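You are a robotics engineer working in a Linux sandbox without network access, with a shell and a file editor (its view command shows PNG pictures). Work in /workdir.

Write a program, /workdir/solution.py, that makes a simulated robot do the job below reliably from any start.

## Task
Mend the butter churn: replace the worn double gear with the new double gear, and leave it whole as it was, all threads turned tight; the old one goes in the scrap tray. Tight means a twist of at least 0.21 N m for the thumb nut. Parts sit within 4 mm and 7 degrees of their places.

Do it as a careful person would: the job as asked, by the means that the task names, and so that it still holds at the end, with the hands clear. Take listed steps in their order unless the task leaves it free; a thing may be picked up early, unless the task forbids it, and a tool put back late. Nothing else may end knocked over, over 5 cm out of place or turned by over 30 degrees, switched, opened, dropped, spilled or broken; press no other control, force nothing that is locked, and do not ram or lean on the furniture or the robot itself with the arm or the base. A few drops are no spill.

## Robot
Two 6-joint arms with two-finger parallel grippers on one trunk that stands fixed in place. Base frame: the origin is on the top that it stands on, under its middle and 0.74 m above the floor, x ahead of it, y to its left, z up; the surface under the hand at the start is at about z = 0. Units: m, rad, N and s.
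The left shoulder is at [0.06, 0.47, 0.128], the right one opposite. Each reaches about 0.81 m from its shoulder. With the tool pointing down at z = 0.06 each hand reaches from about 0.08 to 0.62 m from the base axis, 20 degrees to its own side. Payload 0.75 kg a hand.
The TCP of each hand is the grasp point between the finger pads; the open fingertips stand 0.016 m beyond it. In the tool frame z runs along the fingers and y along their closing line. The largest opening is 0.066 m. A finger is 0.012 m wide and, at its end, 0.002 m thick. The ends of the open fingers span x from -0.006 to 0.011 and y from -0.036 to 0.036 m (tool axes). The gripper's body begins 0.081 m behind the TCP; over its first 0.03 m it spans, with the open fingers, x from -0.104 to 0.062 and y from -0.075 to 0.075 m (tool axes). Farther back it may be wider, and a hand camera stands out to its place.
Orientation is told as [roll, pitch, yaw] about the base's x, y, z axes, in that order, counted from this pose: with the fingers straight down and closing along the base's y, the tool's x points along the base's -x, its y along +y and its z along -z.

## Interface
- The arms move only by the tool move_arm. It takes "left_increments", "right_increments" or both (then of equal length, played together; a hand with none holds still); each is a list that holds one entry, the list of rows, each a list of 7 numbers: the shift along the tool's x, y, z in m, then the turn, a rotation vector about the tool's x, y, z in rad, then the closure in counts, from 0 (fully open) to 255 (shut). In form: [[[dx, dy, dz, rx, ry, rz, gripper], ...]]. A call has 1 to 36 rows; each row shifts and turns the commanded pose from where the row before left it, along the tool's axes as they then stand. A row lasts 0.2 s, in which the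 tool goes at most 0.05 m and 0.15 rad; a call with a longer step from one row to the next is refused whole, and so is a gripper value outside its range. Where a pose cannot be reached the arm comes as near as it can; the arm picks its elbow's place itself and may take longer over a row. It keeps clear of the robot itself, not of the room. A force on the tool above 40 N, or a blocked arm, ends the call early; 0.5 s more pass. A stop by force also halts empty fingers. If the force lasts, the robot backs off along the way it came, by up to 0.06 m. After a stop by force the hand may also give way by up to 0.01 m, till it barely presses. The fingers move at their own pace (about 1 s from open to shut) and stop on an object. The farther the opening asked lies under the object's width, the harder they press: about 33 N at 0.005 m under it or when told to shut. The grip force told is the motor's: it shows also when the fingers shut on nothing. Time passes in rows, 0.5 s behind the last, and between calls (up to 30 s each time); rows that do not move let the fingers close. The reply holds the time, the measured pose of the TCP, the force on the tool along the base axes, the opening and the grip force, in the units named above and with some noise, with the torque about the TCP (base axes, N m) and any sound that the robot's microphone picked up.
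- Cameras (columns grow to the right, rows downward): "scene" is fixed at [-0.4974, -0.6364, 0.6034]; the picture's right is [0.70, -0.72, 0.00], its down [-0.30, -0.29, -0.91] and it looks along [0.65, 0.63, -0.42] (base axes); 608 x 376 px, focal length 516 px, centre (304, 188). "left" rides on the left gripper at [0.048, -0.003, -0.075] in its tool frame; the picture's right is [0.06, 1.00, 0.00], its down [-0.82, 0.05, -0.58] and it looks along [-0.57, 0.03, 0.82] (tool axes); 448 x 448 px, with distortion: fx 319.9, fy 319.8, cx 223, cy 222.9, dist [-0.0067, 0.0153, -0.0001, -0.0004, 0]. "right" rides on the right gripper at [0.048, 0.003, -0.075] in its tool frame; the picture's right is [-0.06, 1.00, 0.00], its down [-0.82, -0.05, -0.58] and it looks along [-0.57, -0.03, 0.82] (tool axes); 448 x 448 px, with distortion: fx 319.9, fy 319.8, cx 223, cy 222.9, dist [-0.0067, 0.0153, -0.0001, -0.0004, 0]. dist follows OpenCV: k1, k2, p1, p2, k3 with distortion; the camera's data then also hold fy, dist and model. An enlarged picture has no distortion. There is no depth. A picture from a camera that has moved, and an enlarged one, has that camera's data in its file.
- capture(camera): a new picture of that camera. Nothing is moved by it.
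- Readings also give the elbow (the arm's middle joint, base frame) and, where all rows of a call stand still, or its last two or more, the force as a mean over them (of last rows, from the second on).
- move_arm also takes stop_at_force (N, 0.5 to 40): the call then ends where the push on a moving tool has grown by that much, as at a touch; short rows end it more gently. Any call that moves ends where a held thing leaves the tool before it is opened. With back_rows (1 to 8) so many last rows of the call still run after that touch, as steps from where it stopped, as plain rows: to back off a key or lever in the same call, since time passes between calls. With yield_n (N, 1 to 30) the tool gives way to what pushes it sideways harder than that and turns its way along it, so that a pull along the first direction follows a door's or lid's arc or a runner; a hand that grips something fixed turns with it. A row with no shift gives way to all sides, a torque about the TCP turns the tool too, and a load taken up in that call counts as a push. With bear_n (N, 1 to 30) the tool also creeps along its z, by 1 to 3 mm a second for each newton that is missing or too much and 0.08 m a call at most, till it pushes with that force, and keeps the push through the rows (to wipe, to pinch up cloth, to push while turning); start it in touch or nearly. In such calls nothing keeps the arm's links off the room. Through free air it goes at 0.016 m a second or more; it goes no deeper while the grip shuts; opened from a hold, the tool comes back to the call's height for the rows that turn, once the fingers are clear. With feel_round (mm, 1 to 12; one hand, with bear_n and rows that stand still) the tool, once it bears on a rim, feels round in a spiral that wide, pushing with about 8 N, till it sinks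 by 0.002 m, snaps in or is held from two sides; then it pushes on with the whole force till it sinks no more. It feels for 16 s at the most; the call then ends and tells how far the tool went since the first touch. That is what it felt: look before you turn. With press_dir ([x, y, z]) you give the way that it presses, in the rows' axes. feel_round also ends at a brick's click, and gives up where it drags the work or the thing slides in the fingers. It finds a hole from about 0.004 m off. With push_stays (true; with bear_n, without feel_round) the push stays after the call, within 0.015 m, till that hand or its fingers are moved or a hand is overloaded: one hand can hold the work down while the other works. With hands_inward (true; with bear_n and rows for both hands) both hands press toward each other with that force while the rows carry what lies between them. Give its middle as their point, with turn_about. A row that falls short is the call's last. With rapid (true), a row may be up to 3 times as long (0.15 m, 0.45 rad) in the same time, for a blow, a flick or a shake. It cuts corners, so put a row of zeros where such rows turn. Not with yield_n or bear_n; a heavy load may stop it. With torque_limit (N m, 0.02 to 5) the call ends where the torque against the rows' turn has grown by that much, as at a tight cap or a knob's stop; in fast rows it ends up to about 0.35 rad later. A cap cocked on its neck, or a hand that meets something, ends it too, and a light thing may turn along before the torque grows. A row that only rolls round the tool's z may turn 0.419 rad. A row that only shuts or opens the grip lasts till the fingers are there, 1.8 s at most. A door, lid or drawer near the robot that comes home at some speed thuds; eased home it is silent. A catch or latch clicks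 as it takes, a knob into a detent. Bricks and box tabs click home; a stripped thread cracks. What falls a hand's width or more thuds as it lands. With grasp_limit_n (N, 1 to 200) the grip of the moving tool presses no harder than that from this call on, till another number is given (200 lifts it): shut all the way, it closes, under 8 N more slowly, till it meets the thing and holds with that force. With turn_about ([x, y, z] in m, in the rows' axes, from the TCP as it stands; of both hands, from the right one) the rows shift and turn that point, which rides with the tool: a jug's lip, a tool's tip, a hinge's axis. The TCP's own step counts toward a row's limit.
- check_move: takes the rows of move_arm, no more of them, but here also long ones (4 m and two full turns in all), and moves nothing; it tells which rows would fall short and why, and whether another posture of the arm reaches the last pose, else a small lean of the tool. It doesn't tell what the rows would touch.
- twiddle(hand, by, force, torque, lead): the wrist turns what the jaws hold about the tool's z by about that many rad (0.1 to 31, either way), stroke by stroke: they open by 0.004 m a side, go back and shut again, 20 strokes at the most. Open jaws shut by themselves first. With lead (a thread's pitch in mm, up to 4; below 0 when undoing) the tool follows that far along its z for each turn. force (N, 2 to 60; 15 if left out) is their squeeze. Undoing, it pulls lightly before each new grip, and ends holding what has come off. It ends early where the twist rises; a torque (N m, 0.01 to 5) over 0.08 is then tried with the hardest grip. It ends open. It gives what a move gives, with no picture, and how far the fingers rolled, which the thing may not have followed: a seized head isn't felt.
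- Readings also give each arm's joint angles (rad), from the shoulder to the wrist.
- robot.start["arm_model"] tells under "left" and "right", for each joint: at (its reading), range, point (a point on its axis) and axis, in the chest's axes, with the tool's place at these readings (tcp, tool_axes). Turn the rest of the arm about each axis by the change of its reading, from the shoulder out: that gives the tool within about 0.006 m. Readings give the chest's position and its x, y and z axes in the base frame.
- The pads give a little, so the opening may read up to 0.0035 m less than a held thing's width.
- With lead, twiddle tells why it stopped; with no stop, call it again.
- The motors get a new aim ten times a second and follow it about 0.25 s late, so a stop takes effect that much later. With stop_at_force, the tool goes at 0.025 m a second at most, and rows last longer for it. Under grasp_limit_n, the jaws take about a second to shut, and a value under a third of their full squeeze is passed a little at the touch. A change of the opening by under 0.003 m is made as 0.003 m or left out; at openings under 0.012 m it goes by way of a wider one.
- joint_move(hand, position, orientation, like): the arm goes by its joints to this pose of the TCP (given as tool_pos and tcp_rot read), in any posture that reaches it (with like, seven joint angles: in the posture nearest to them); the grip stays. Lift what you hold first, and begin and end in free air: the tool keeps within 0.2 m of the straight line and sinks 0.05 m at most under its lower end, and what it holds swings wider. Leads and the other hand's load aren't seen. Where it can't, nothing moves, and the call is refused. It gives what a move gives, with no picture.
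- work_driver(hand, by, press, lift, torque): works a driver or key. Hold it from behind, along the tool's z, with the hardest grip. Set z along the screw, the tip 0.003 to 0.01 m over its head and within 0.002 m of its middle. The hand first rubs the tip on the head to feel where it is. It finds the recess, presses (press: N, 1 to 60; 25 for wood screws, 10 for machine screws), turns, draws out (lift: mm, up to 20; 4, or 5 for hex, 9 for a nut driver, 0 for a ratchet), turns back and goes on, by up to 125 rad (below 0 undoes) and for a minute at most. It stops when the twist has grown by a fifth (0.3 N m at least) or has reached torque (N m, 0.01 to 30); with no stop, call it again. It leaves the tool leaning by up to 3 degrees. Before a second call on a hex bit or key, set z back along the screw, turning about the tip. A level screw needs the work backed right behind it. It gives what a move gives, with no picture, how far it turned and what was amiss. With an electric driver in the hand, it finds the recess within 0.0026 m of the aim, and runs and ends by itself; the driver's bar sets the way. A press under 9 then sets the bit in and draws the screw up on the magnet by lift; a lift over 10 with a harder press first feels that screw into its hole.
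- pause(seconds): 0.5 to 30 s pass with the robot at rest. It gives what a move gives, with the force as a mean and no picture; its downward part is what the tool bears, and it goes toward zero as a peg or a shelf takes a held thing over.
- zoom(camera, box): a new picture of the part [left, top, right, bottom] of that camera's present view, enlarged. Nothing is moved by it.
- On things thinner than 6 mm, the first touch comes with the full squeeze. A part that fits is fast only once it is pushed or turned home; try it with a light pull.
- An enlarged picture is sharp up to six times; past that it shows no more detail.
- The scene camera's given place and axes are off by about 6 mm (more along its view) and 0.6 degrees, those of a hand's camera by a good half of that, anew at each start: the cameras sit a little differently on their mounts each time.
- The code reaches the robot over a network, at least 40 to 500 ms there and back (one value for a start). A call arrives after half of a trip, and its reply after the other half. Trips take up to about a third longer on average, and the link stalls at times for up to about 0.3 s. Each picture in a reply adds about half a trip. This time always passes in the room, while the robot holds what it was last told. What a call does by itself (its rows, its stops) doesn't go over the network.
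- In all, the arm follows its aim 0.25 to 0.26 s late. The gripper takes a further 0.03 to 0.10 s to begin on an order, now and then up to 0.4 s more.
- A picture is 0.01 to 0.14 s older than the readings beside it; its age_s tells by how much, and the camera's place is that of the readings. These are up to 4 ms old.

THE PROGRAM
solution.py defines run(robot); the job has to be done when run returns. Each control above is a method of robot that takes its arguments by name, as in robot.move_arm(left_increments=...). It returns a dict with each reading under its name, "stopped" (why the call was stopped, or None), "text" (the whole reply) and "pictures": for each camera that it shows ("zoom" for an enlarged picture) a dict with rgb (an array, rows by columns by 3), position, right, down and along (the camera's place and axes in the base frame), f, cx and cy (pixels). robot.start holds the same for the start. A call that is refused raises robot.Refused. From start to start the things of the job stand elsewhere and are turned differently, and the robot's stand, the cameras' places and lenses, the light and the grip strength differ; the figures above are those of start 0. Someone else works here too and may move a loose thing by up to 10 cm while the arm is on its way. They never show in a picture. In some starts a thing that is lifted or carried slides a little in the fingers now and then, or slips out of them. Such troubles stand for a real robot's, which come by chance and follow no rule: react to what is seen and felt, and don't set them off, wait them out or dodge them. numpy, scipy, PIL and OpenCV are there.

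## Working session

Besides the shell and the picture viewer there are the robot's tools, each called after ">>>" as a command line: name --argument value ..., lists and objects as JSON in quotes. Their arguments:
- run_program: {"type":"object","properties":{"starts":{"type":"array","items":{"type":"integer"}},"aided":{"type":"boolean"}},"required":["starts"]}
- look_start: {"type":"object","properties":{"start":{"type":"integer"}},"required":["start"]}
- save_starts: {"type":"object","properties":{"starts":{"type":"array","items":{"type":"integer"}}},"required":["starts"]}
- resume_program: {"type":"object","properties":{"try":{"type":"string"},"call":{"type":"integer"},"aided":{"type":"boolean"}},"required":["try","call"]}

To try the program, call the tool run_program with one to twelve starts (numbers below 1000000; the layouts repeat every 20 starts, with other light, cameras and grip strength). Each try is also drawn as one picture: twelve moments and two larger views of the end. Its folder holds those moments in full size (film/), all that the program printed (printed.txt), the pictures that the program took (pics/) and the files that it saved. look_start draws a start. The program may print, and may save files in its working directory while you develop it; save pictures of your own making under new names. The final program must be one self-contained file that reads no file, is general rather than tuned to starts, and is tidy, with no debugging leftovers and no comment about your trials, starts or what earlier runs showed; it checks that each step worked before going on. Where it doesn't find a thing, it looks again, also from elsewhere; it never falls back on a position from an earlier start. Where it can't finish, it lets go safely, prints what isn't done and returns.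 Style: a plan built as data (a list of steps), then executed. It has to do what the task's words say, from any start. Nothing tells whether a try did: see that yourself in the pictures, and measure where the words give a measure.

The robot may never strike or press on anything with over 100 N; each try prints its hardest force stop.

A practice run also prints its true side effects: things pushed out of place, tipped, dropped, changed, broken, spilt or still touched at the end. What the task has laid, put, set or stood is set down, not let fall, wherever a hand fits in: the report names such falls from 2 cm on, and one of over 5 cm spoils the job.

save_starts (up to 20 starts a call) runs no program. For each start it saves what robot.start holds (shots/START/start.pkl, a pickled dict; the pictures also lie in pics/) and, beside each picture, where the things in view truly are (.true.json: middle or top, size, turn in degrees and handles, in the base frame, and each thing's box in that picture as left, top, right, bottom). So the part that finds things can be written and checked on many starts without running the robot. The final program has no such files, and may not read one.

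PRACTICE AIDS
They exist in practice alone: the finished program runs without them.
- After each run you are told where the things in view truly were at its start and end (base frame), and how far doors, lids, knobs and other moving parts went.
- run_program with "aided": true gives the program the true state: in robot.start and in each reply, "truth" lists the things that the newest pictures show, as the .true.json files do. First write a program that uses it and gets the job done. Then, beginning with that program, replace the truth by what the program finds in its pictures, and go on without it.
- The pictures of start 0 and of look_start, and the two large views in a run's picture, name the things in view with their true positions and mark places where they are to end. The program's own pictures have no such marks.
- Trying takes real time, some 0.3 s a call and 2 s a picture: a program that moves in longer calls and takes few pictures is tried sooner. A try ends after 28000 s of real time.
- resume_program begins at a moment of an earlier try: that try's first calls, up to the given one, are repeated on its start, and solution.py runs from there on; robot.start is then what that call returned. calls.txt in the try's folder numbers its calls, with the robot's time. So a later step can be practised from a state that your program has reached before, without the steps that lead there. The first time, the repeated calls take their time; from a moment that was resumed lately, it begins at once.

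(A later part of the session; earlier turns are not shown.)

```bash
cd /workdir && cat src/d_arms.py src/e_room.py
```

```text
# ---------------------------------------------------------------- arms

FRICTION = np.array([2.2, 6.5, 6.5, 3, 3, 2.5]) * 1e-3   # how far each joint trails its command, rad
MAX_OPENING = 66 * MM
JOINT_MARGIN = .06
LEAN_BACK = -.78   # the shoulder's limit, which keeps the elbow out of the unseen space behind it


class Chain:
    """The kinematics of one arm, from the model that the robot gives."""

    def __init__(self, start, side):
        model = start['arm_model'][side]
        chest = pose(start['chest position'], np.array(start['chest axes']).T)
        self.joints = [k for k, axis in enumerate(model['axis']) if np.any(axis)]
        self.tool = chest @ pose(model['tcp'], Rotation.from_matrix(np.array(model['tool_axes']).T).as_matrix())
        axes = unit(np.array(model['axis'])[self.joints] @ chest[:3, :3].T)
        self.senses = np.r_[np.ones(5), np.sign(axes[5] @ self.tool[:3, 2])]   # both wrists count clockwise
        self.axes = axes * self.senses[:, None]
        self.rest = np.array(model['at'])[self.joints] * self.senses
        self.low, self.high = np.array(model['range'])[self.joints].T
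        self.points = apply(chest, np.array(model['point'])[self.joints])
        self.span = length(np.diff(self.points[[1, 2, 4]], axis=0)).sum()   # from shoulder to wrist

    def limited(self, q):
        return np.clip(q, self.low + JOINT_MARGIN, self.high - JOINT_MARGIN)

    def links(self, q):
        """The pose of the tool, and a point and the axis of each joint."""
        T, points, axes = np.eye(4), [], []
        for point, axis, angle in zip(self.points, self.axes, q - self.rest):
            points.append(apply(T, point))
            axes.append(T[:3, :3] @ axis)
            R = spin(axis * angle)
            T = T @ pose(point - R @ point, R)
        return T @ self.tool, np.array(points), np.array(axes)

    def forward(self, q):
        return self.links(q)[0]

    def solve(self, goal, q):
        """The joint angles near q that reach goal, or None."""
        q = np.array(q, float)
        for _ in range(20):
            T, points, axes = self.links(q)
            miss = gap(goal, T)
            if np.abs(miss).max() < 2e-5:
                return q
            J = np.c_[np.cross(axes, T[:3, 3] - points), axes].T
            step = np.linalg.solve(J.T @ J + 1e-5 * np.eye(6), J.T @ miss)
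            q += step * min(1, .5 / np.abs(step).max())
        return None


class Hand:
    """One arm with its gripper and camera.

    q are the joint angles as the motors tell them, aim is where they are commanded to, and sag is the part
    of the difference that friction doesn't explain. bias holds what the pictures show to be wrong with the
    readings: six joint offsets, then a shift and a turn of fingers and camera, which ride together.
    hold is the width of what the hand carries.
    """

    def __init__(self, robot, side):
        self.robot, self.side = robot, side
        self.chain = Chain(robot.start, side)
        self.shoulder = self.chain.points[1]
        self.bias = np.zeros(12)
        self.q = self.chain.rest
        self.note(robot.start)
        self.aim, self.sag = self.q.copy(), np.zeros(6)
        self.closure, self.hold = 0, 0.
        self.mount = inv(self.T) @ View(robot.start['pictures'][side]).T
        self.balance = np.ones(3, np.float32)

    def call(self, control, **arguments):
        try:
            return getattr(self.robot, control)(**arguments)
        except self.robot.Refused as refusal:
            self.forget_aim()
            raise Failed(f'{control} was refused: {refusal}') from refusal

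    # -- where it is

    def note(self, reply):
        self.reply = reply
        R = Rotation.from_euler('xyz', self.reading('tcp_rot')).as_matrix() @ FINGERS_DOWN
        told = self.reading('joint angles')[self.chain.joints] * self.chain.senses
        q = self.chain.solve(pose(self.reading('tool_pos'), R), told)
        self.q = told if q is None else q
        self.opening = float(self.reading('gripper_width'))

    def reading(self, name):
        return np.array(self.reply[f'{self.side}_{name}'])

    @property
    def seating(self):
        return pose(self.bias[6:9], spin(self.bias[9:]))

    def forward(self, q):
        return self.chain.forward(q + self.bias[:6]) @ self.seating

    @property
    def T(self):
        return self.forward(self.q)

    def look(self):
        """A new picture, which knows the state of the hand that it was taken with."""
        view = View(self.call('capture', camera=self.side)['pictures'][self.side])
        view.hand, view.q, view.opening = self, self.q, self.opening
        return self.place(view)

    def place(self, view):
        """Brings a picture up to date with what has been learnt about the hand."""
        T = self.forward(view.q)
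        view.T, view.balance = T @ self.mount, self.balance
        view.fingers = [(shape, T @ place) for shape, place in fingers_at(view.opening)]
        return view

    def find_balance(self, views):
        """Learns the camera's colour cast from the table, the largest plain patch in its pictures."""
        colours = [view.rgb[max(view.patches, key=np.sum)] for view in views if view.patches]
        if colours:
            colour = np.median(np.vstack(colours), 0)
            self.balance = (colour.mean() / colour).astype(np.float32)

    def find_mount(self, views):
        """Learns where the camera sits from the outlines of the fingers in its pictures.

        A fit that turns the camera on its mount is doubted, for it may have taken an inner edge for the outline.
        """
        shifts, fits = np.array(list(product((-12, -6, 0, 6, 12), (-8, -4, 0, 4, 8), (-9, -3, 3, 9)))) * MM, []
        for view in views:
            T = self.forward(view.q)
            for shift in shifts:
                fit = match(view, fingers_at(view.opening), T, (), (5 * MM, .45 * DEG), (8, 6, 4, 2, 1, .7),
                            FINGER_TIP * UP, T @ pose(shift))
                fits.append((fit.score - .1 * length(gap(fit.T, T)[3:]) / DEG, inv(fit.T) @ view.T))
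            merit, mount = max(fits, key=lambda pair: pair[0])
            if merit > .88:
                break
        if merit < .75:
            raise Failed(f'the {self.side} camera does not show its fingers')
        self.mount = mount

    # -- where it can go

    def solve(self, goal, q):
        q = self.chain.solve(goal @ inv(self.seating), q + self.bias[:6])
        return None if q is None else q - self.bias[:6]

    def posture(self, goal):
        """The joint readings that put the tool at goal, elbow up, or None where it is out of reach."""
        chain = self.chain
        there, here = goal[:2, 3] - self.shoulder[:2], chain.tool[:2, 3] - self.shoulder[:2]
        q = chain.rest.copy()
        q[0] += wrapped(bearing(there) - bearing(here)) * np.sign(chain.axes[0, 2])
        q[5] += yaw_of(inv(chain.forward(q)) @ goal)
        q = self.solve(goal, q)
        if q is None:
            return None
        q = wrapped(q)
        return q if q[1] > LEAN_BACK and np.array_equal(q, chain.limited(q)) else None

    def line(self, goal, q=None):
        """Postures along the straight line from q, or from the present posture, to goal."""
        q = self.q if q is None else q
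        T = self.forward(q)
        d = gap(goal, T)
        n = 1 + int(max(length(d[:3]) / 0.02, length(d[3:]) / 0.3))
        path = []
        for k in range(1, n + 1):
            q = self.solve(nudged(T, d * k / n, T[:3, 3]), q)
            if q is None:
                raise Failed(f'the {self.side} hand does not reach')
            path.append(q)
        return path

    def ascent(self, q, height):
        """Postures from q straight up to that height.

        The hand is drawn in toward the shoulder where the arm is too short, and tips where the wrist bends no further.
        """
        T, path = self.forward(q), []
        wrist = self.chain.links(q + self.bias[:6])[1][4] - self.shoulder
        out = wrist * [1, 1, 0]
        for rise in np.arange(height - T[2, 3], 0, -.025)[::-1]:
            reach = np.sqrt(max(.975 * self.chain.span, length(wrist)) ** 2 - (wrist[2] + rise) ** 2)
            q = self.solve(pose(rise * UP - unit(out) * max(0, length(out) - reach)) @ T, q)
            if q is None:
                break
            path.append(self.chain.limited(q))
        return path

    def hanging(self, distance, angle, height):
        """The posture that reads as having the fingers straight down at that distance and bearing from the shoulder."""
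        ahead = pose(np.r_[self.shoulder[:2] + [distance, 0], height], FINGERS_DOWN)
        q = self.chain.solve(ahead, self.chain.rest * [0, 1, 1, 0, 1, 0])
        return np.r_[q[0] + angle * np.sign(self.chain.axes[0, 2]), q[1:]]

    def straightened(self, q, height):
        """The posture near q, at that height, in which the fingers point straight down."""
        out = self.forward(q)[:2, 3] - self.shoulder[:2]
        return np.r_[q[0], self.hanging(np.clip(length(out), .2, .38), 0, height)[1:5], q[5]]

    def routes(self, q, height):
        """Ways to posture q, each as the postures that lead up to that height, across and down again.

        The wrist rolls on the way across, after it or before it, or a leaning tool is straightened for the way.
        """
        up, down = [self.q, *self.ascent(self.q, height)], [q, *self.ascent(q, height)]
        a, b = up[-1], down[-1]
        for stations in ([a, b], [a, np.r_[b[:5], a[5]], b], [a, np.r_[a[:5], b[5]], b],
                         [a, self.straightened(a, height), self.straightened(b, height), b]):
            across = [np.linspace(p, r, 2 + int((np.abs(r - p) / [.07, .07, .07, .2, .2, .24]).max()))[1:]
                      for p, r in zip(stations, stations[1:])]
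            yield up[1:-1], [a, *np.vstack(across)], down[-2::-1]

    def vantages(self, point, distance, turn=0., lean=0.):
        """Postures in which the camera looks at a point, first as asked and then ever more otherwise.

        The hand is turned by turn, and the camera drawn back toward the shoulder by lean.
        """
        ways = product(np.arange(-.12, .5, .03), np.array([0, 40, -40, 80, -80, 130, -130]) * DEG, (0, .05, .1))
        for back, extra, off in sorted(ways, key=lambda way: abs(way[0] - lean) + .15 * abs(way[1]) + 3 * way[2]):
            R = spin((bearing(point - self.shoulder) + turn + extra) * UP) @ FINGERS_DOWN
            sight = unit(R @ self.mount[:3, :3] @ [0, -.25, 1])
            eye = point - (distance + off) * sight + back * unit((self.shoulder - point) * [1, 1, 0])
            axis = np.cross(sight, unit(point - eye))
            aimed = spin(unit(axis) * np.arcsin(length(axis))) @ R
            q = self.posture(pose(eye - aimed @ self.mount[:3, 3], aimed))
            if q is not None:
                yield q

    # -- moving

    def send(self, rows, **how):
        """Plays rows and tells whether all of them ran."""
        for k in range(0, len(rows), 36):
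            self.note(self.call('move_arm', **{f'{self.side}_increments': [rows[k:k + 36]]}, **how))
            text = self.reply['text']
            if self.hold and ('left the tool' in text or self.opening < self.hold / 2):
                self.hold = 0.
                self.forget_aim()
                raise Failed(f'the part slipped out of the {self.side} hand')
            if self.reply['stopped'] or 'out of reach' in text or 'short by' in text:
                self.forget_aim()
                return False
        return True

    def forget_aim(self):
        self.aim, self.sag = self.q.copy(), np.zeros(6)

    def follow(self, path, step=0.035, touching=False, **how):
        """Goes through postures, leading each joint by its friction. Tells whether the move ran to its end."""
        rows, start, q = [], self.q, self.q
        lead = self.aim - self.q - self.sag
        command = self.chain.forward(self.aim)
        for goal in path:
            d = gap(self.chain.forward(goal), self.chain.forward(q))
            n = 1 + int(max(length(d[:3]) / step, length(d[3:]) / .125, np.abs(goal - q)[[0, 5]].max() / .2))
            for between in np.linspace(q, goal, n + 1)[1:]:
                lead = np.clip(lead + 6 * (goal - q) / n, -FRICTION, FRICTION)
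                following = self.chain.forward(between + self.sag + lead)
                rows += self.rows(inv(command) @ following)
                command = following
            q = goal
        self.aim = q + self.sag + lead
        done = self.send(rows + [self.still()], **how)
        if done and not touching:
            trail = self.aim - self.q
            slid = (np.abs(lead) >= FRICTION) & (np.abs(self.q - start) > 2e-3)
            self.sag = np.where(slid, trail - lead, np.clip(self.sag, trail - FRICTION, trail + FRICTION))
        return done

    def rows(self, move):
        turn = rotvec(move[:3, :3])
        n = 1 + int(max(length(move[:3, 3]) / .049, length(turn) / .148))
        return [[*map(float, move[:3, 3] @ spin(turn * k / n) / n), *map(float, turn / n), self.closure]
                for k in range(n)]

    def still(self):
        return [0, 0, 0, 0, 0, 0, self.closure]

    def go(self, goal, **how):
        return self.follow(self.line(goal), **how)

    def settle(self, goal, tolerance):
        """Edges toward goal till the tool is within tolerance of it sideways."""
        for _ in range(4):
            miss = gap(goal, self.T)
            if length(miss[:3] * [1, 1, .65]) < tolerance:
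                return
            self.go(goal, step=.005)

    def set_opening(self, opening):
        self.closure, self.hold = int(np.clip(round(255 * (1 - opening / MAX_OPENING)), 0, 255)), 0.

    def grip(self, opening, **how):
        self.set_opening(opening)
        self.send([self.still()], **how)

    def wiggle(self, radius, angle):
        """Circles and turns to and fro under a light push, as one does with a part that sticks."""
        phases = np.linspace(0, 4 * np.pi, 25)
        size = np.minimum(1, np.minimum(phases, phases[::-1]) / 2)
        poses = [pose(s * radius * np.array([np.cos(a), np.sin(a), 0]), spin(s * angle * np.sin(a / 2) * UP))
                 for a, s in zip(phases, size)]
        self.send([row for A, B in zip(poses, poses[1:]) for row in self.rows(inv(A) @ B)], bear_n=3)
        self.forget_aim()

    def roll(self, angle, rise=0., rate=.41):
        """Rows that turn the tool about its own axis, clockwise from above where the angle is positive."""
        n = 1 + int(abs(angle) / rate)
        self.aim[5] += angle
        self.aim = self.chain.solve(backed(self.chain.forward(self.aim), rise), self.aim)
        return [[0, 0, -rise / n, 0, 0, angle / n, self.closure]] * n

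    def twist(self, torque, pitch):
        """Screws on with the hardest grip, and tells whether the twist rose to that torque. Ends open."""
        self.note(self.call('twiddle', hand=self.side, by=3, force=30, torque=torque, lead=pitch / MM))
        self.forget_aim()
        return 'rose to the torque' in self.reply['text']


class Calibration:
    """Works out the bias of both hands from sightings of one thing that stands level on the table."""

    SPREAD = np.tile(np.r_[np.array([2.5, 1.5, 1.5, 3.5, 3.5, 2]) * DEG, [.5 * MM] * 3, [.25 * DEG] * 3], 2)
    NOISE = np.diag(np.r_[[.4 * MM] * 3, [.2 * DEG] * 3] ** 2)

    def __init__(self, hands, pivot):
        self.hands, self.pivot = hands, pivot
        self.sightings = []

    def add(self, view, found):
        """Takes in a sighting and returns the pose that it now gives."""
        spread = np.linalg.inv(found.weight + np.eye(6)) + self.NOISE
        seen = inv(view.hand.forward(view.q)) @ found.T
        self.sightings.append((view.hand, view.q, seen, np.linalg.inv(spread)))
        trust = np.ones(len(self.sightings))
        for _ in range(5):
            level = levelled(view.hand.forward(view.q) @ seen)
            rows = [(*self.linearised(*sighting[:3], level), sighting[3]) for sighting in self.sightings]
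            H = np.diag(np.r_[self.SPREAD ** -2, 1, 1, 1])
            g = np.r_[np.concatenate([hand.bias for hand in self.hands]) / self.SPREAD ** 2, 0, 0, 0]
            for share, (A, miss, W) in zip(trust, rows):
                H, g = H + share * A.T @ W @ A, g + share * A.T @ W @ miss
            change = -np.linalg.solve(H, g)
            trust = np.array([1 / (1 + (miss + A @ change) @ W @ (miss + A @ change) / 12) for A, miss, W in rows])
            for hand, part in zip(self.hands, np.split(change[:24], 2)):
                hand.bias = hand.bias + part
        return view.hand.forward(view.q) @ seen

    def linearised(self, hand, q, seen, level):
        """How far a sighting is off the level pose, and how that changes with the biases and with that pose."""
        tool, points, axes = hand.chain.links(q + hand.bias[:6])
        T = hand.forward(q) @ seen
        centre, frame = apply(T, self.pivot), tool[:3, :3].T
        A = np.zeros((6, 27))
        first = 12 * self.hands.index(hand)
        A[:, first:first + 12] = np.vstack([np.c_[np.cross(axes, centre - points), axes], np.c_[frame, 0 * frame],
                                            np.c_[np.cross(frame, centre - tool[:3, 3]), frame]]).T
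        A[[0, 1, 5], [24, 25, 26]] = -1
        return A, gap(T, level, self.pivot)


# ---------------------------------------------------------------- the room

CELL = 10 * MM
TALLEST = 0.28   # what stands on the table unrecognised is taken to be as high as the leaflet,
STEEPEST = 2.8   # and to rise from its front edge as steeply
ROOMY = 25 * MM  # more clearance than this is of no further use
CRAMPED = -8 * MM   # hands and obstacles are drawn on the large side: at need a hand feels its way in by this much


class Room:
    """A map of the table: where it has been seen to be bare, and where something else stands."""

    CORNER, SIZE = np.array([-.3, -.8, 0]), np.array([100, 160, 1])

    def __init__(self, hands):
        self.cells = self.CORNER + CELL * np.moveaxis(np.indices(self.SIZE), 0, -1)[:, :, 0]
        self.body = [(TRUNK, pose()), *((ARM_BASE, pose(hand.shoulder * [1, 1, 0])) for hand in hands)]
        self.bare = np.zeros(self.SIZE[:2], bool)
        self.table, self.strange = self.bare.copy(), self.bare.copy()

    @property
    def open(self):
        return self.table & ~self.strange

    @property
    def inland(self):
        """How far each cell is from the table's edge."""
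        return CELL * ndimage.distance_transform_edt(np.pad(self.table, 1))[1:-1, 1:-1]

    def index(self, P):
        """The row and column of the cell under each point."""
        return np.clip(((P - self.CORNER) / CELL).round().astype(int), 0, self.SIZE - 1)[..., :2]

    def at(self, layer, P):
        return layer[tuple(np.moveaxis(self.index(P), -1, 0))]

    def footprint(self, outlines, margin):
        mask = np.zeros(self.SIZE[:2], np.uint8)
        for P in outlines:
            fill(mask, self.index(P)[:, ::-1])
        return widened(mask > 0, margin)

    def chart(self, views, items):
        """Maps the table from pictures of it; items are the things on it that have been recognised."""
        self.bare[:] = False
        for view in views:
            pixels = view.project(self.cells.reshape(-1, 3))
            shown = view.shows(pixels) & (length(self.cells.reshape(-1, 3) - view.eye) < 1.5 * view.eye[2])
            u, v = pixels[shown].round().astype(int).T
            self.bare.reshape(-1)[shown] |= view.bare[v, u]
        labels, _ = ndimage.label(self.bare)
        self.bare = labels == 1 + np.bincount(labels[labels > 0] - 1, minlength=1).argmax()
        self.table = self.footprint([self.cells[self.bare]], 0)
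        feet = [apply(T, shape.corners[shape.corners[:, 2] < .05]) for shape, T in items + self.body]
        self.bare |= self.footprint(feet, 3 * CELL) & self.table
        labels, _ = ndimage.label(ndimage.binary_opening(self.table & ~self.bare, np.ones((3, 3))))
        large = (labels > 0) & (np.bincount(labels.flat)[labels] * CELL ** 2 > .02)
        self.strange = ~widened(~widened(large, .08), .08)

    def obstacles(self, items):
        """Points on all that a hand could run into."""
        rise = ndimage.maximum_filter1d(STEEPEST * CELL * np.cumsum(self.strange, axis=0), 9, axis=1)
        top = np.minimum(rise, TALLEST) * self.strange
        foot = ndimage.minimum_filter(top, 3)
        walls = [self.cells[self.strange & (foot < z + .01) & (z < top + .01)] + z * UP
                 for z in np.arange(0, TALLEST + .01, .02)]
        return cKDTree(np.vstack([*walls, *(apply(T, shape.dots) for shape, T in items + self.body)]))

    def free(self, items):
        """How far each cell is from anything that isn't bare table."""
        feet = [apply(T, shape.corners[shape.corners[:, 2] < .06]) for shape, T in items + self.body]
        return CELL * ndimage.distance_transform_edt(self.bare & ~self.strange & ~self.footprint(feet, 0))


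def widened(mask, margin):
    return CELL * ndimage.distance_transform_edt(~mask) <= margin if mask.any() else mask


class Envelope:
    """Tells how far a hand, with what it holds, stays from the obstacles."""

    def __init__(self, hand, obstacles, opening, load=()):
        self.hand, self.obstacles = hand, obstacles
        fingers = [apply(T, np.vstack([shape.dots, shape.corners])) for shape, T in fingers_at(opening)]
        self.dots = np.vstack(fingers + [apply(T, shape.dots) for shape, T in load])

    def of_balls(self, P, radius=0.):
        return min(ROOMY, self.obstacles.query(P, distance_upper_bound=ROOMY + radius)[0].min() - radius)

    def of_body(self, T):
        near = self.obstacles.data[self.obstacles.query_ball_point(apply(T, GRIPPER.middle), GRIPPER.radius + ROOMY)]
        over_table = apply(T, GRIPPER.corners)[:, 2].min() - 5 * MM
        return min(GRIPPER.distances(apply(inv(T), near)).min(initial=1) - 5 * MM, 2 * over_table)

    def of_tool(self, T):
        return min(self.of_body(T), self.of_balls(apply(T, self.dots)))

    def of_arm(self, q):
        """The clearance of the hand and of the links that lead to it."""
        _, joints, _ = self.hand.chain.links(q + self.hand.bias[:6])
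        links = np.vstack([np.linspace(joints[a], joints[b], 10) for a, b in ((1, 2), (2, 4), (4, 5))])
        links = links[length(links - self.hand.shoulder) > .15]
        return min(self.of_tool(self.hand.forward(q)), self.of_balls(links, .04))
```

```bash
cd /workdir && cat src/f_senses.py src/g_choices.py
```

```text
# ---------------------------------------------------------------- knowing where things are

SEEN, KNOWN = .55, .67   # the share of its edges that has to show of a thing in its place, and of one that is sought
SLACK = dict(loose=np.r_[4 * MM, 4 * MM, 2 * MM, .7 * DEG, .7 * DEG, 3 * DEG],
             seated=np.r_[1 * MM, 1 * MM, 1 * MM, .7 * DEG, .7 * DEG, 3 * DEG],
             lying=np.r_[6 * MM, 6 * MM, 6 * MM, 2 * DEG, 2 * DEG, 6 * DEG], leaning=(10 * MM, 15 * DEG),
             held=(2 * MM, 1.5 * DEG), churn=(4 * MM, 1 * DEG), wide=(6 * MM, 4 * DEG), unknown=(15 * MM, 5 * DEG))
SURVEY = [(.16, 10), (.2, 45), (.32, 50), (.32, 80), (.16, 75), (.18, 115)]   # distance and bearing from the shoulder
SIGHTINGS = [(.26, 0, 0), (.24, 70, 0), (.24, -70, .03), (.24, 0, .12)]   # distance, turn and lean for calibrating
LEDGES = dict(bridge=36 * MM, plate=142 * MM, churn=22 * MM)   # the level faces on which a part can come to lie
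RING = 14 * MM * np.array([spin(k * np.pi / 4 * UP)[0] for k in range(8)])   # round a point that is looked at
SWEEPS = 14
HIGH = .36


class Scene:
    """Keeps track of the things, finds them in pictures and moves the hands about between them."""

    def __init__(self, robot):
        self.hands = [Hand(robot, side) for side in ('left', 'right')]
        self.things = things_of_the_job()
        self.churn, self.tray = self.things['churn'], self.things['scrap tray']
        self.room = Room(self.hands)
        self.busy = None

    def group(self, thing):
        return [other for other in self.things.values() if other.on is thing] + [thing]

    def items(self, but=()):
        """Shape and pose of all things whose place is known."""
        unknown = [member for thing in self.things.values() if thing.place is None for member in self.group(thing)]
        return [thing.item for thing in self.things.values() if thing not in [*but, *unknown]]

    def over_seat(self, part, T):
        """Tells whether a part in that pose is on its pin, its shaft or its studs."""
        off = inv(self.churn.T @ part.seat) @ T
        return length(off[:2, 3]) < 5 * MM and -6 * MM < off[2, 3] < part.free and tilt_of(off) < 10 * DEG

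    # -- getting about

    def envelope(self, hand, but=()):
        load = self.group(hand)[:-1]
        return Envelope(hand, self.room.obstacles(self.items([*but, *load])), hand.opening,
                        [(part.shape, part.place) for part in load])

    def high_posture(self, hand, distance, angle):
        return hand.hanging(distance, -np.sign(hand.shoulder[1]) * angle * DEG, HIGH)

    def travel(self, hand, q):
        """Brings a hand to a posture by the lowest way that is clear, with the other hand out of the way."""
        if q is None:
            raise Failed(f'the {hand.side} hand does not reach')
        if self.busy not in (None, hand):
            self.rest()
        self.busy, envelope = hand, self.envelope(hand)
        heights, routes = [*np.arange(max(hand.T[2, 3], hand.forward(q)[2, 3]), HIGH, .025), HIGH], []
        for height, (up, across, down) in ((z, route) for z in heights for route in hand.routes(q, z)):
            routes.append((min(map(envelope.of_arm, across)) - .01 * height, up + across + down))
            if routes[-1][0] > .75 * ROOMY:
                break
        clearance, path = max(routes, key=lambda pair: pair[0])
        if clearance < CRAMPED:
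            raise Failed(f'the {hand.side} hand has no clear way')
        if not hand.follow(path, **(dict(step=.01, stop_at_force=20) if clearance < 0 else {})):
            raise Failed(f'the {hand.side} hand was stopped on its way')

    def rest(self):
        if self.busy:
            self.travel(self.busy, self.high_posture(self.busy, .2, 0))
        self.busy = None

    def look_at(self, hand, point, distance, turn=0., lean=0., past=()):
        """A picture of a point, taken past the given items, or None where the hand gets no such picture."""
        envelope = self.envelope(hand)
        for q in hand.vantages(point, distance, turn, lean):
            eye = apply(hand.forward(q), hand.mount[:3, 3])
            if envelope.of_arm(q) > 15 * MM and hidden(eye, point + RING, past).mean() < .4:
                self.travel(hand, q)
                return hand.look()
        return None

    def other(self, hand):
        return self.hands[hand is self.hands[0]]

    def nearest(self, point):
        return sorted(self.hands, key=lambda hand: length(hand.shoulder - point))

    def survey(self, hands):
        """Pictures of the whole table, taken as they are asked for."""
        for hand, place in product(hands, SURVEY):
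            self.travel(hand, self.high_posture(hand, *place))
            yield hand.look()

    # -- seeing

    def parted(self, view, thing):
        """A thing with all that is on it, as a rigid group, and all else that may hide it."""
        group = self.group(thing)
        return ([(member.shape, pose() if member is thing else member.place) for member in group],
                self.items(but=group) + view.fingers)

    def note_turns(self, view):
        """Notes how the gears on the churn stand, for they are turned along when another part is eased in."""
        for gear in [thing for thing in self.group(self.churn) if len(thing.turns) > 1]:
            rigid, others = self.parted(view, gear)
            found = max((match(view, rigid, gear.T @ yawed(turn), others, SLACK['seated'], (3, 2, 1, .7))
                         for turn in gear.turns), key=lambda fit: fit.evidence)
            turn = yaw_of(inv(gear.T) @ gear.likest(found.T))
            if found.score > KNOWN and found.count > 100 and abs(turn) > 3 * DEG:
                gear.place = gear.place @ yawed(turn)

    def see(self, view, thing):
        """Tells whether a thing is about where it is thought to be, and if so notes just where."""
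        if thing is self.churn:
            self.note_turns(view)
        rigid, others = self.parted(view, thing)
        kind = ('churn' if thing is self.churn else 'loose' if thing.on is None
                else 'held' if thing.on in self.hands else 'seated')
        guess = righted(thing.T, rigid[0][0].middle) if thing.upright and kind != 'held' else thing.T
        found = match(view, rigid, guess, others, SLACK[kind], (3, 2, 1, .7))
        if found.score < .75:
            guesses = [guess @ yawed(turn) for turn in thing.turns]
            if kind == 'held':
                pads, line = apply(thing.on.T, PADS), thing.on.T[:3, 1]
                guesses += [nudged(guess, np.r_[0, 0, 0, line * swing * DEG], pads) for swing in range(-28, 29, 8)]
            again = search(view, rigid, guesses, others, 30, SLACK['wide'])
            found = again if again.score > found.score + .1 else found
        there = found.score > SEEN and found.count > (150 if thing is self.churn else 20)
        if there:
            thing.put(found.T, thing.on)
        return there

    def recognise_churn(self, view, spot, yaws):
        """The best fit of the churn near a spot on the table, turned by about one of these yaws or the other way."""
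        rigid, others = self.parted(view, self.churn)
        plain = [item for item in rigid if item[0] in (PLATE, BRIDGE, NUT, CRANK)]
        guesses = [pose(spot + z * UP) @ yawed(yaw) for yaw in yaws for z in (-.012, .012)]
        rough = search(view, plain, guesses, others, 40, SLACK['unknown'], tries=4).T
        fits = [match(view, rigid, rough @ yawed(yaw), others, (4 * MM, 2 * DEG), (3, 2, 1, .7)) for yaw in (0, np.pi)]
        return max(fits, key=lambda fit: fit.score)

    def recognise(self, view, thing, spot):
        """The fits of a thing that lies near a spot, in whatever way, that are to be believed."""
        if thing is self.churn:
            fits = [self.recognise_churn(view, spot, np.arange(0, np.pi, 10 * DEG))]
            return [fit for fit in fits if fit.score > KNOWN]
        (rigid, others), rough = self.parted(view, thing), view.halved()
        fits = [search(view, rigid, [pose(spot + z * UP) @ T for T in poses for z in (-.004, .004)],
                       others, 22, SLACK['lying'], 6, rough) for poses in thing.ways_to_lie()]
        fits = [fit for fit in fits if abs(apply(fit.T, thing.shape.corners)[:, 2].min() - spot[2]) < 12 * MM]
        if isinstance(thing, Part) and all(fit.score < .8 for fit in fits):
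            guesses = [pose(spot) @ T for T in thing.ways_to_lean()]
            fits.append(search(view, rigid, guesses, others, 22, SLACK['leaning'], 20, rough))
        return [fit for fit in fits if fit.score > KNOWN and self.plausible(view, thing, fit)]

    def plausible(self, view, thing, fit):
        """Tells whether a fit rests on a good part of the thing's edges, and keeps it out of other things."""
        if isinstance(thing, Part) and self.over_seat(thing, fit.T):
            return fit.count > 35
        cores = apply(fit.T, thing.shape.middles)
        inside = [shape.distances(apply(inv(T), cores)) < -3 * MM
                  for shape, T in self.items(but=self.group(thing)) + self.room.body if not shape.hollow]
        whole = len(view.edges([(thing.shape, fit.T)])[0])
        return fit.count > max(25, .4 * whole) and np.any([cores[:, 2] < -8 * MM, *inside], axis=0).mean() < .3

    def supported(self, thing, T):
        """Tells whether a thing could stay in that pose, by itself or leaning on something."""
        obstacles = self.room.obstacles(self.items(but=self.group(thing)))
        return (any(abs(tilt_of(T) - tilt_of(poses[0])) < 10 * DEG for poses in thing.ways_to_lie())
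                or obstacles.query(apply(T, thing.shape.dots))[0].min() < 15 * MM)

    def agreement(self, views, thing, T):
        """How well pictures from several sides bear out a pose; below zero they don't."""
        total = 0
        for view in views:
            rigid, others = self.parted(view, thing)
            fit = search(view, rigid, [T], others, 12, SLACK['lying'], tries=1)
            total += fit.evidence if fit.score > SEEN and fit.count > 20 else -np.inf
        return total if self.supported(thing, T) else total / 2

    # -- searching

    def mark_of(self, thing):
        """The shape by which a thing is picked out from afar."""
        return PLATE if thing is self.churn else thing.shape

    def floors(self, thing):
        """The ledges and the table, on which a thing may lie, each as its height and a test for points on it."""
        for name, z in LEDGES.items() if isinstance(thing, Part) and thing.place is not None else ():
            ledge = self.things[name]
            if ledge is not thing and ledge.upright:
                yield (ledge.T[2, 3] + z,
                       lambda P: ledge.shape.distances(apply(inv(ledge.T), P) * [1, 1, 0] + (z - MM) * UP) < 0)
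        yield 0., lambda P: self.room.at(ndimage.binary_erosion(self.room.open), P)

    def telltales(self, view, thing):
        """For each pixel that may show the thing, the height of the floor behind it; for the others, -1."""
        tint = self.mark_of(thing).tint
        if not isinstance(thing, Part):
            return ndimage.binary_opening(view.tints[tint], iterations=2) - 1.
        known, heights = self.items(but=[thing]) + self.room.body + view.fingers, np.full(view.sharp.shape, -1.)
        edged = view.sharp & ~view.cover([item for item in known if item[0].hollow], 10)
        if tint:
            edged &= ndimage.binary_dilation(view.tints[tint], iterations=2)
        for z, on_floor in self.floors(thing):
            P = view.at_height(view.grid, z)
            bare = on_floor(P)
            bare[bare] = ~hidden(view.eye, P[bare] + 4 * MM * UP, known)
            bare = np.kron(bare.reshape(view.grid.shape[:2]), np.ones((2, 2)))
            heights[edged & (ndimage.distance_transform_edt(bare) > 5)] = z
        return heights

    def spots(self, views, thing):
        """Places where pictures show what may be the thing, each with its picture, the likeliest first."""
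        shape, found = self.mark_of(thing), []
        area, rise = ConvexHull(shape.corners[:, :2]).volume, shape.middle[2]
        for view in views:
            for pixel, size, fullness, z in blobs(self.telltales(view, thing)):
                spot, right, down = view.at_height(pixel + [[0, 0], [1, 0], [0, 1]], z + rise) - rise * UP
                share = size * length(np.cross(right - spot, down - spot)) / area
                if .15 < share < 6 and length(self.nearest(spot)[0].shoulder - spot) < .65:
                    doubt = abs(np.log(share)) - 2 * np.log(min(fullness, 4)) + 3 * length(spot - view.eye)
                    found.append((doubt, spot, view))
        return [entry[1:] for entry in sorted(found, key=lambda entry: entry[0])]

    def picture_of(self, thing, point, distance, turn=0.):
        """A picture of a point where a thing is sought, by an empty hand if one gets a clear view, or None."""
        for hand in sorted(self.nearest(point), key=lambda hand: hand.hold):
            if not hand.hold:
                hand.set_opening(MAX_OPENING)
            view = self.look_at(hand, point, distance, turn, past=self.items(but=self.group(thing)))
            if view:
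                if thing is not self.churn:
                    self.see(view, self.churn)
                return view
        return None

    def sweep(self, thing):
        """Pictures of ever less likely places, beginning round where a thing last was."""
        known, cells = self.items(but=self.group(thing)), self.room.cells
        points = [cells[::2, ::2][self.room.free(known)[::2, ::2] > 0] if not z else
                  (cells + z * UP)[on_floor(cells.reshape(-1, 3) + z * UP).reshape(cells.shape[:2])][::3]
                  for z, on_floor in self.floors(thing)]
        P = np.vstack(points) + 8 * MM * UP
        chance = (length((P - thing.middle)[:, :2]) + .06) ** -2.5
        neighbours = length(P[:, None, :2] - P[:, :2]) < .07
        for k in range(SWEEPS):
            target = P[(chance * (neighbours @ chance)).argmax()]
            chance[length(P - target) < .03] *= .2
            view = self.picture_of(thing, target, .28, k % 3 * 120 * DEG)
            if view:
                chance[view.unhidden(P, known + view.fingers) & (length(P - view.eye) < .42)] *= .08
                yield view

    def leads(self, thing, views):
        """Spots where a thing may be: as the pictures show, where it last was, round there, and anywhere."""
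        yield from (spot for spot, _ in self.spots(views, thing)[:4])
        loose, pictures = isinstance(thing, Part), self.survey(self.hands)
        if thing.place is not None:
            last = thing.middle * [1, 1, 0]
            if loose and length((apply(self.churn.T, thing.seat[:3, 3]) - last)[:2]) < .06:
                yield apply(self.churn.T, thing.seat[:3, 3]) + 4 * MM * UP
            yield last + UP * next((z for z, on_floor in self.floors(thing) if on_floor(last[None])), 0.)
            pictures = chain(self.sweep(thing), pictures)
        for view in pictures:
            yield from (spot for spot, _ in self.spots([view], thing)[:3])
        if loose:
            for turn in np.arange(8) * np.pi / 4:
                yield apply(self.churn.T, np.array([82 * np.cos(turn), 58 * np.sin(turn), 22]) * MM)
            yield from (apply(self.tray.T, [x, 0, 0]) for x in (-.02, .02))

    def look_closely(self, thing, spot, turn):
        """Tells whether a thing is at a spot, as seen from two sides, and if so notes how it lies."""
        shape, views, fits = self.mark_of(thing), [], []
        distance = .115 + .7 * length(np.ptp(shape.corners[:, :2], axis=0))
        for side in (turn, turn + 80 * DEG):
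            view = self.picture_of(thing, spot + shape.middle[2] * UP, distance, side)
            if view:
                views.append(view)
                closer = [other for other, _ in self.spots([view], thing) if 8 * MM < length(other - spot) < .05]
                fits += [fit for there in [spot, *closer[:1]] for fit in self.recognise(view, thing, there)]
            if not fits:
                return False
            spot = np.r_[apply(max(fits, key=lambda fit: fit.evidence).T, shape.middle)[:2], spot[2]]
        support, T = max(((self.agreement(views, thing, fit.T), fit.T) for fit in fits), key=lambda pair: pair[0])
        if support > 0:
            thing.put(thing.likest(T), self.churn if isinstance(thing, Part) and self.over_seat(thing, T) else None)
        return support > 0

    def find(self, thing, views=()):
        """Follows all leads, each twice at most, till the thing is found."""
        thing.missing, tried = True, []
        for spot in self.leads(thing, views):
            visits = sum(length(spot - other) < .02 for other in tried)
            tried.append(spot)
            if visits < 2 and self.look_closely(thing, spot, -visits * 80 * DEG):
                thing.missing = False
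                return
        raise Lost(f'the {thing.name} is not to be found')

    def check(self, hand, part):
        """Looks at a part and at what it is on, and tells whether both are in place. What isn't is searched for."""
        view = hand.look()
        for thing in filter(None, (part.on, part)):
            if not self.see(view, thing):
                self.find(thing)
                return False
        return True

    # -- first look

    def look_round(self):
        """Finds the things, maps the table and learns how the arms and cameras differ from their readings."""
        views = list(self.survey(self.hands))
        for hand in self.hands:
            own = [view for view in views if view.hand is hand]
            hand.find_balance(own)
            hand.find_mount(own)
        views = [view.hand.place(view) for view in views]
        self.find_churn(views)
        self.room.chart(views, self.items())
        views = [view.hand.place(view) for view in views + self.calibrate()]
        self.room.chart(views, self.items())
        self.find(self.tray, views)
        self.room.chart(views, self.items())
        self.find(self.things['new gear'], views)
        self.room.chart(views, self.items())

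    def find_churn(self, views):
        """Finds the churn without going near it, for the readings are still rough."""
        again = (entry for view in self.survey(self.hands) for entry in self.spots([view], self.churn))
        for spot, view in chain(self.spots(views, self.churn), again):
            for found in self.recognise(view, self.churn, spot):
                return self.churn.put(levelled(found.T), None)
        raise Failed('the churn is not to be found')

    def calibrate(self):
        """Lets each hand look at the churn from several sides, and returns the pictures."""
        calibration, views = Calibration(self.hands, PLATE.middle), []
        for hand in self.nearest(self.churn.T[:3, 3]):
            count = 0
            for distance, turn, lean in SIGHTINGS * 2:
                view = self.look_at(hand, apply(self.churn.T, .16 * UP), distance, turn * DEG, lean)
                if view is None:
                    continue
                views.append(view)
                here, yaws = self.churn.T[:3, 3] * [1, 1, 0], yaw_of(self.churn.T) + np.array([-6, 0, 6]) * DEG
                spots = [here] + [spot for spot, _ in self.spots([view], self.churn) if length(spot - here) < .12]
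                fits = (self.recognise_churn(view, spot, yaws) for spot in spots)
                found = next((fit for fit in fits if fit.score > KNOWN), None)
                if found:
                    self.churn.put(levelled(calibration.add(view, found)), None)
                    count += 1
                if count == len(SIGHTINGS):
                    break
            if count < 2:
                raise Failed(f'the {hand.side} camera does not make out the churn')
        return views

# ---------------------------------------------------------------- choosing hands, grips and places

EDGE_ZONE = .2       # where there is room, parts are kept this far from the table's edge
RIGHTING = 45 * DEG  # from this tilt a part that is let go comes to stand


class Planner(Scene):
    """Chooses how to take a part and where to leave it. Nothing is moved by this."""

    def __init__(self, robot):
        super().__init__(robot)
        self.reserved, self.blocked = {}, []

    def judge(self, hand, part, places, least=0.):
        """A function that gives, for a grip on the part, the best of these places: its merit, clearance and pose.

        The merit is the arm's clearance, less a little for stretch and roll, and more where the way was blocked before.
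        """
        seated = self.over_seat(part, places[0])
        obstacles = self.room.obstacles(self.items([part, *(self.group(self.churn) if seated else ())]))
        stroke = .9 if seated and part.shape is NUT else 0

        def rate(grip, T):
            tool, envelope = T @ grip.T, Envelope(hand, obstacles, grip.opening)
            if not seated and envelope.of_tool(tool) < least:
                return -np.inf, -np.inf, T
            q, above = map(hand.posture, (tool, backed(tool, max(part.hover(grip), seated * (part.free + 5 * MM)))))
            if q is None or above is None or abs(q[5]) > 2.7 - stroke:
                return -np.inf, -np.inf, T
            postures = [q + [0, 0, 0, 0, 0, roll] for roll in {-stroke, 0, stroke}]
            postures += [] if seated else [above, *hand.ascent(above, TALLEST)]
            clearance = min(map(envelope.of_arm, postures))
            if clearance < CRAMPED:
                return -np.inf, -np.inf, T
            setbacks = sum(other is hand and apart(tool, goal) < .03 for other, goal in self.blocked)
            strain = .03 * length(tool[:2, 3] - hand.shoulder[:2]) + .001 * abs(q[5])
            return clearance - strain - .02 * setbacks, clearance, T

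        return lambda grip: max((rate(grip, T) for T in places), key=lambda rating: rating[0])

    def gets_at(self, hand, part, place, grips=(), room=6 * MM):
        judge = self.judge(hand, part, [place])
        return any(judge(grip)[1] > room for grip in grips or part.grips)

    def handy(self, part):
        """Tells whether a part is seated, or stands on the table where it can be taken in a proper grip."""
        return part.on is self.churn or (part.upright and part.T[2, 3] < 12 * MM
                                         and any(self.gets_at(hand, part, part.T, room=2 * MM) for hand in self.hands))

    def choose_grip(self, part, goals=(), hands=()):
        """The hand and grip that suit the part's place best and, if any does, one of the goals too."""
        if part.on in self.hands:
            return part.on, part.grip_of(part.on)
        options = list(self.proper_options(part, goals, hands or self.hands) if self.handy(part)
                       else self.makeshift_options(part, hands or self.hands))
        if not options:
            raise Failed(f'the {part.name} is out of reach')
        return max(options, key=lambda option: option[0])[1:]

    def proper_options(self, part, goals, hands):
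        for hand in hands:
            here, there = self.judge(hand, part, [part.T]), self.judge(hand, part, goals or [part.T])
            for grip in part.grips:
                merit, clearance, _ = here(grip)
                if merit > -np.inf:
                    yield merit + max(there(grip)[0], -1) - 2 * (clearance < 2 * MM), hand, grip

    def makeshift_options(self, part, hands):
        """Merit, hand and pinch for a part that isn't handy, which is then to be set down as upright as can be."""
        best, judges = -np.inf, [(hand, self.judge(hand, part, [part.T], CRAMPED)) for hand in hands]
        for (misfit, grip), (hand, judge) in product(part.ranked_pinches(part.T), judges):
            if best > ROOMY - .04 * misfit:
                return
            merit, clearance, _ = judge(grip)
            if merit > -np.inf:
                squeeze = (clearance < 4 * MM) + max(0, -clearance / MM)
                merit -= .04 * misfit + .003 * (np.pi - tilt_of(part.T @ grip.T)) + squeeze
                best = max(best, merit)
                yield merit, hand, grip

    def choose_goal(self, hand, part, grip, goals):
        merit, _, goal = self.judge(hand, part, goals)(grip)
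        return goal if grip.fit_for_use and merit > -np.inf else None

    def free_place(self, hand, part, grip, taker=None):
        """A pose on the bare table at which this hand can leave the part and the taker can get at it, or None.

        A part that hangs askew is left as upright as can be, and so that it can be taken on from there.
        """
        ways = part.ways_down(grip)
        if grip.fit_for_use:
            return self.place_for(hand, part, grip, min(ways, key=part.misfit), taker)
        other, plain = self.other(hand), ways[0]
        best = next(T for T in ways if part.misfit(T) < min(map(part.misfit, ways)) + .1)
        wishes = [*product([best] if best is plain else [best, plain], (hand, other), [.3]), (plain, other, np.inf)]
        goals = (self.place_for(hand, part, grip, *wish) for wish in [*wishes, (plain, None)])
        return next((goal for goal in goals if goal is not None), None)

    def place_for(self, hand, part, grip, lying, taker, leeway=0.):
        """A free place for a part that lies so, where the taker has a grip that is within leeway of the best."""
        items = self.items(but=[part]) + [(other.shape, T) for other, T in self.reserved.items() if other is not part]
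        free, cells, obstacles = self.room.free(items), self.room.cells, self.room.obstacles(items)
        envelope = Envelope(hand, obstacles, grip.opening, [(part.shape, inv(grip.T))])
        spans = np.array([length(cells - one.shoulder * [1, 1, 0]) for one in {hand, taker or hand}])
        brink = np.maximum(0, EDGE_ZONE - self.room.inland)
        cost = spans.max(0) + .5 * length(cells - self.churn.T[:3, 3]) + 3 * brink
        turns = np.array([0, 1, -1, 2, -2, 3, -3, 4, -4, 5, -5, 6]) * 30 * DEG
        left, grips = levelled(lying), part.grips
        if tilt_of(lying) > RIGHTING:
            left, ranked = lying, part.ranked_pinches(lying)
            grips = [pinch for misfit, pinch in ranked if misfit <= ranked[0][0] + leeway]

        def fitting(spot, margin, room):
            for turn in turns + bearing(spot - hand.shoulder):
                place = pose(spot) @ yawed(turn)
                if (self.room.at(free, apply(place @ lying, part.shape.dots)).min() > margin
                        and envelope.of_tool(place @ lying @ grip.T) > room
                        and (not taker or any(envelope.of_body(place @ left @ next_grip.T) > 6 * MM
                                              for next_grip in grips))):
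                    yield place

        def workable(place, room):
            tool = place @ lying @ grip.T
            q, back, up = map(hand.posture, (tool, backed(tool, part.hover(grip)), raised(tool, .08)))
            return (q is not None and back is not None and up is not None and abs(q[5]) < 2.6
                    and all(envelope.of_arm(above) > room for above in [back, *hand.ascent(q, HIGH)])
                    and (not taker or self.gets_at(taker, part, place @ left, grips)))

        for margin in (22 * MM, 12 * MM) if grip.fit_for_use else (45 * MM, 22 * MM, 12 * MM):
            room = min(.7 * margin, .8 * ROOMY)
            usable = (free > margin + 10 * MM) & (spans.min(0) > .195) & (spans.max(0) < .56)
            usable[1::2] &= grip.fit_for_use
            usable[:, 1::2] &= grip.fit_for_use
            for spot in cells[usable][np.argsort(cost[usable])]:
                for place in islice(fitting(spot, margin, room), 2 if grip.fit_for_use else 6):
                    if workable(place, room):
                        return place @ lying
        return None
```

```bash
cd /workdir && head -c 1500 runs/047_start228/calls.txt; echo; echo ...; tail -n 110 runs/047_start228/calls.txt | cut -c1-170
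```

```text
1 3.6 s move_arm
2 4.0 s capture
3 7.3 s move_arm
4 7.6 s capture
5 10.2 s move_arm
6 10.5 s capture
7 13.5 s move_arm
8 13.8 s capture
9 17.0 s move_arm
10 17.3 s capture
11 20.9 s move_arm
12 21.2 s capture
13 28.4 s move_arm
14 32.6 s move_arm
15 32.9 s capture
16 36.3 s move_arm
17 36.6 s capture
18 39.2 s move_arm
19 39.5 s capture
20 42.8 s move_arm
21 43.0 s capture
22 46.0 s move_arm
23 46.3 s capture
24 49.9 s move_arm
25 50.2 s capture
26 68.2 s move_arm
27 73.8 s move_arm
28 74.1 s capture
29 79.0 s move_arm
30 79.3 s capture
31 86.4 s move_arm
32 86.7 s capture
33 91.7 s move_arm
34 92.0 s capture
35 98.6 s move_arm
36 104.2 s move_arm
37 104.6 s capture
38 109.6 s move_arm
39 109.9 s capture
40 116.8 s move_arm
41 117.1 s capture
42 122.4 s move_arm
43 122.7 s capture
44 129.5 s move_arm
45 137.2 s move_arm
46 137.5 s capture
47 142.7 s move_arm
48 143.0 s capture
49 153.6 s move_arm
50 153.9 s capture
51 163.7 s move_arm
52 164.0 s capture
53 174.5 s move_arm
54 181.3 s move_arm
55 181.7 s capture
56 183.3 s move_arm
57 185.1 s move_arm
58 186.4 s move_arm
59 187.6 s move_arm
60 188.8 s move_arm
61 190.6 s move_arm
62 196.9 s move_arm
63 198.7 s move_arm
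64 201.4 s move_arm
65 201.7 s capture
66 209.8 s move_arm
67 210.1 s capture
68 216.8 s move_arm
69 217.1 s capture
70 218.7 s move_arm
71 220.9 s move_arm
72 222.5 s move_arm
73 224.9 s move_arm
74 227.1 s move_arm
75 229.0 s move_arm
76 232.2 s move_arm
77 232.5 s capture
78 237.9 s move_arm
79 238.2 s captur
...
467 1159.9 s capture
468 1165.1 s move_arm
469 1165.4 s capture
470 1170.5 s move_arm
471 1170.8 s capture
472 1175.3 s move_arm
473 1175.6 s capture
474 1185.8 s move_arm
475 1193.0 s move_arm
476 1193.3 s capture
477 1198.1 s move_arm
478 1198.4 s capture
479 1208.0 s move_arm
480 1216.1 s move_arm
481 1216.4 s capture
482 1220.9 s move_arm
483 1221.2 s capture
484 1232.0 s move_arm
485 1236.8 s move_arm
486 1237.1 s capture
487 1242.8 s move_arm
488 1243.1 s capture
489 1249.0 s move_arm
490 1249.3 s capture
491 1255.9 s move_arm
492 1256.2 s capture
493 1265.8 s move_arm
494 1268.2 s move_arm
495 1268.5 s capture
496 1276.5 s move_arm
497 1276.9 s capture
498 1285.6 s move_arm
499 1285.9 s capture
500 1295.0 s move_arm
501 1297.4 s move_arm
502 1297.7 s capture
503 1307.0 s move_arm
504 1307.3 s capture
505 1319.2 s move_arm
506 1321.4 s move_arm
507 1321.7 s capture
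508 1330.4 s move_arm
509 1333.4 s move_arm
510 1333.7 s capture
511 1348.4 s move_arm
512 1353.7 s move_arm
513 1354.0 s capture
514 1360.1 s move_arm
515 1365.4 s move_arm
516 1365.7 s capture
517 1372.0 s move_arm
518 1372.3 s capture
519 1383.0 s move_arm
520 1383.3 s capture
521 1389.9 s move_arm
522 1391.8 s move_arm
523 1392.1 s capture
524 1395.8 s move_arm
525 1396.2 s capture
526 1399.3 s move_arm
527 1399.7 s capture
528 1404.5 s move_arm
529 1411.7 s move_arm
530 1412.0 s capture
531 1418.9 s move_arm
532 1419.3 s capture
533 1427.4 s move_arm
534 1432.6 s move_arm
535 1432.9 s capture
536 1436.4 s move_arm
537 1436.8 s capture
538 1440.7 s move_arm
539 1441.0 s capture
540 1448.6 s move_arm
541 1450.5 s move_arm
542 1450.8 s capture
543 1454.4 s move_arm
544 1454.7 s capture
545 1457.8 s move_arm
546 1458.1 s capture
547 1461.5 s move_arm
548 1461.9 s capture
549 1465.4 s move_arm
550 1465.7 s capture
551 1469.6 s move_arm
552 1470.0 s capture
553 1476.4 s move_arm
554 1476.7 s capture
555 1482.6 s move_arm
556 1482.8 s capture
557 1492.7 s move_arm
558 1499.5 s move_arm
559 1499.8 s capture
560 1504.7 s move_arm
561 1505.0 s capture
562 1510.0 s move_arm
563 1510.3 s capture
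564 1514.8 s move_arm
565 1515.0 s capture
566 1525.1 s move_arm
567 1532.3 s move_arm
568 1532.7 s capture
569 1537.1 s move_arm
570 1537.4 s capture
571 1547.3 s move_arm
572 1555.3 s move_arm
573 1555.6 s capture
574 1560.7 s move_arm
575 1561.0 s capture
576 1571.8 s move_arm
```

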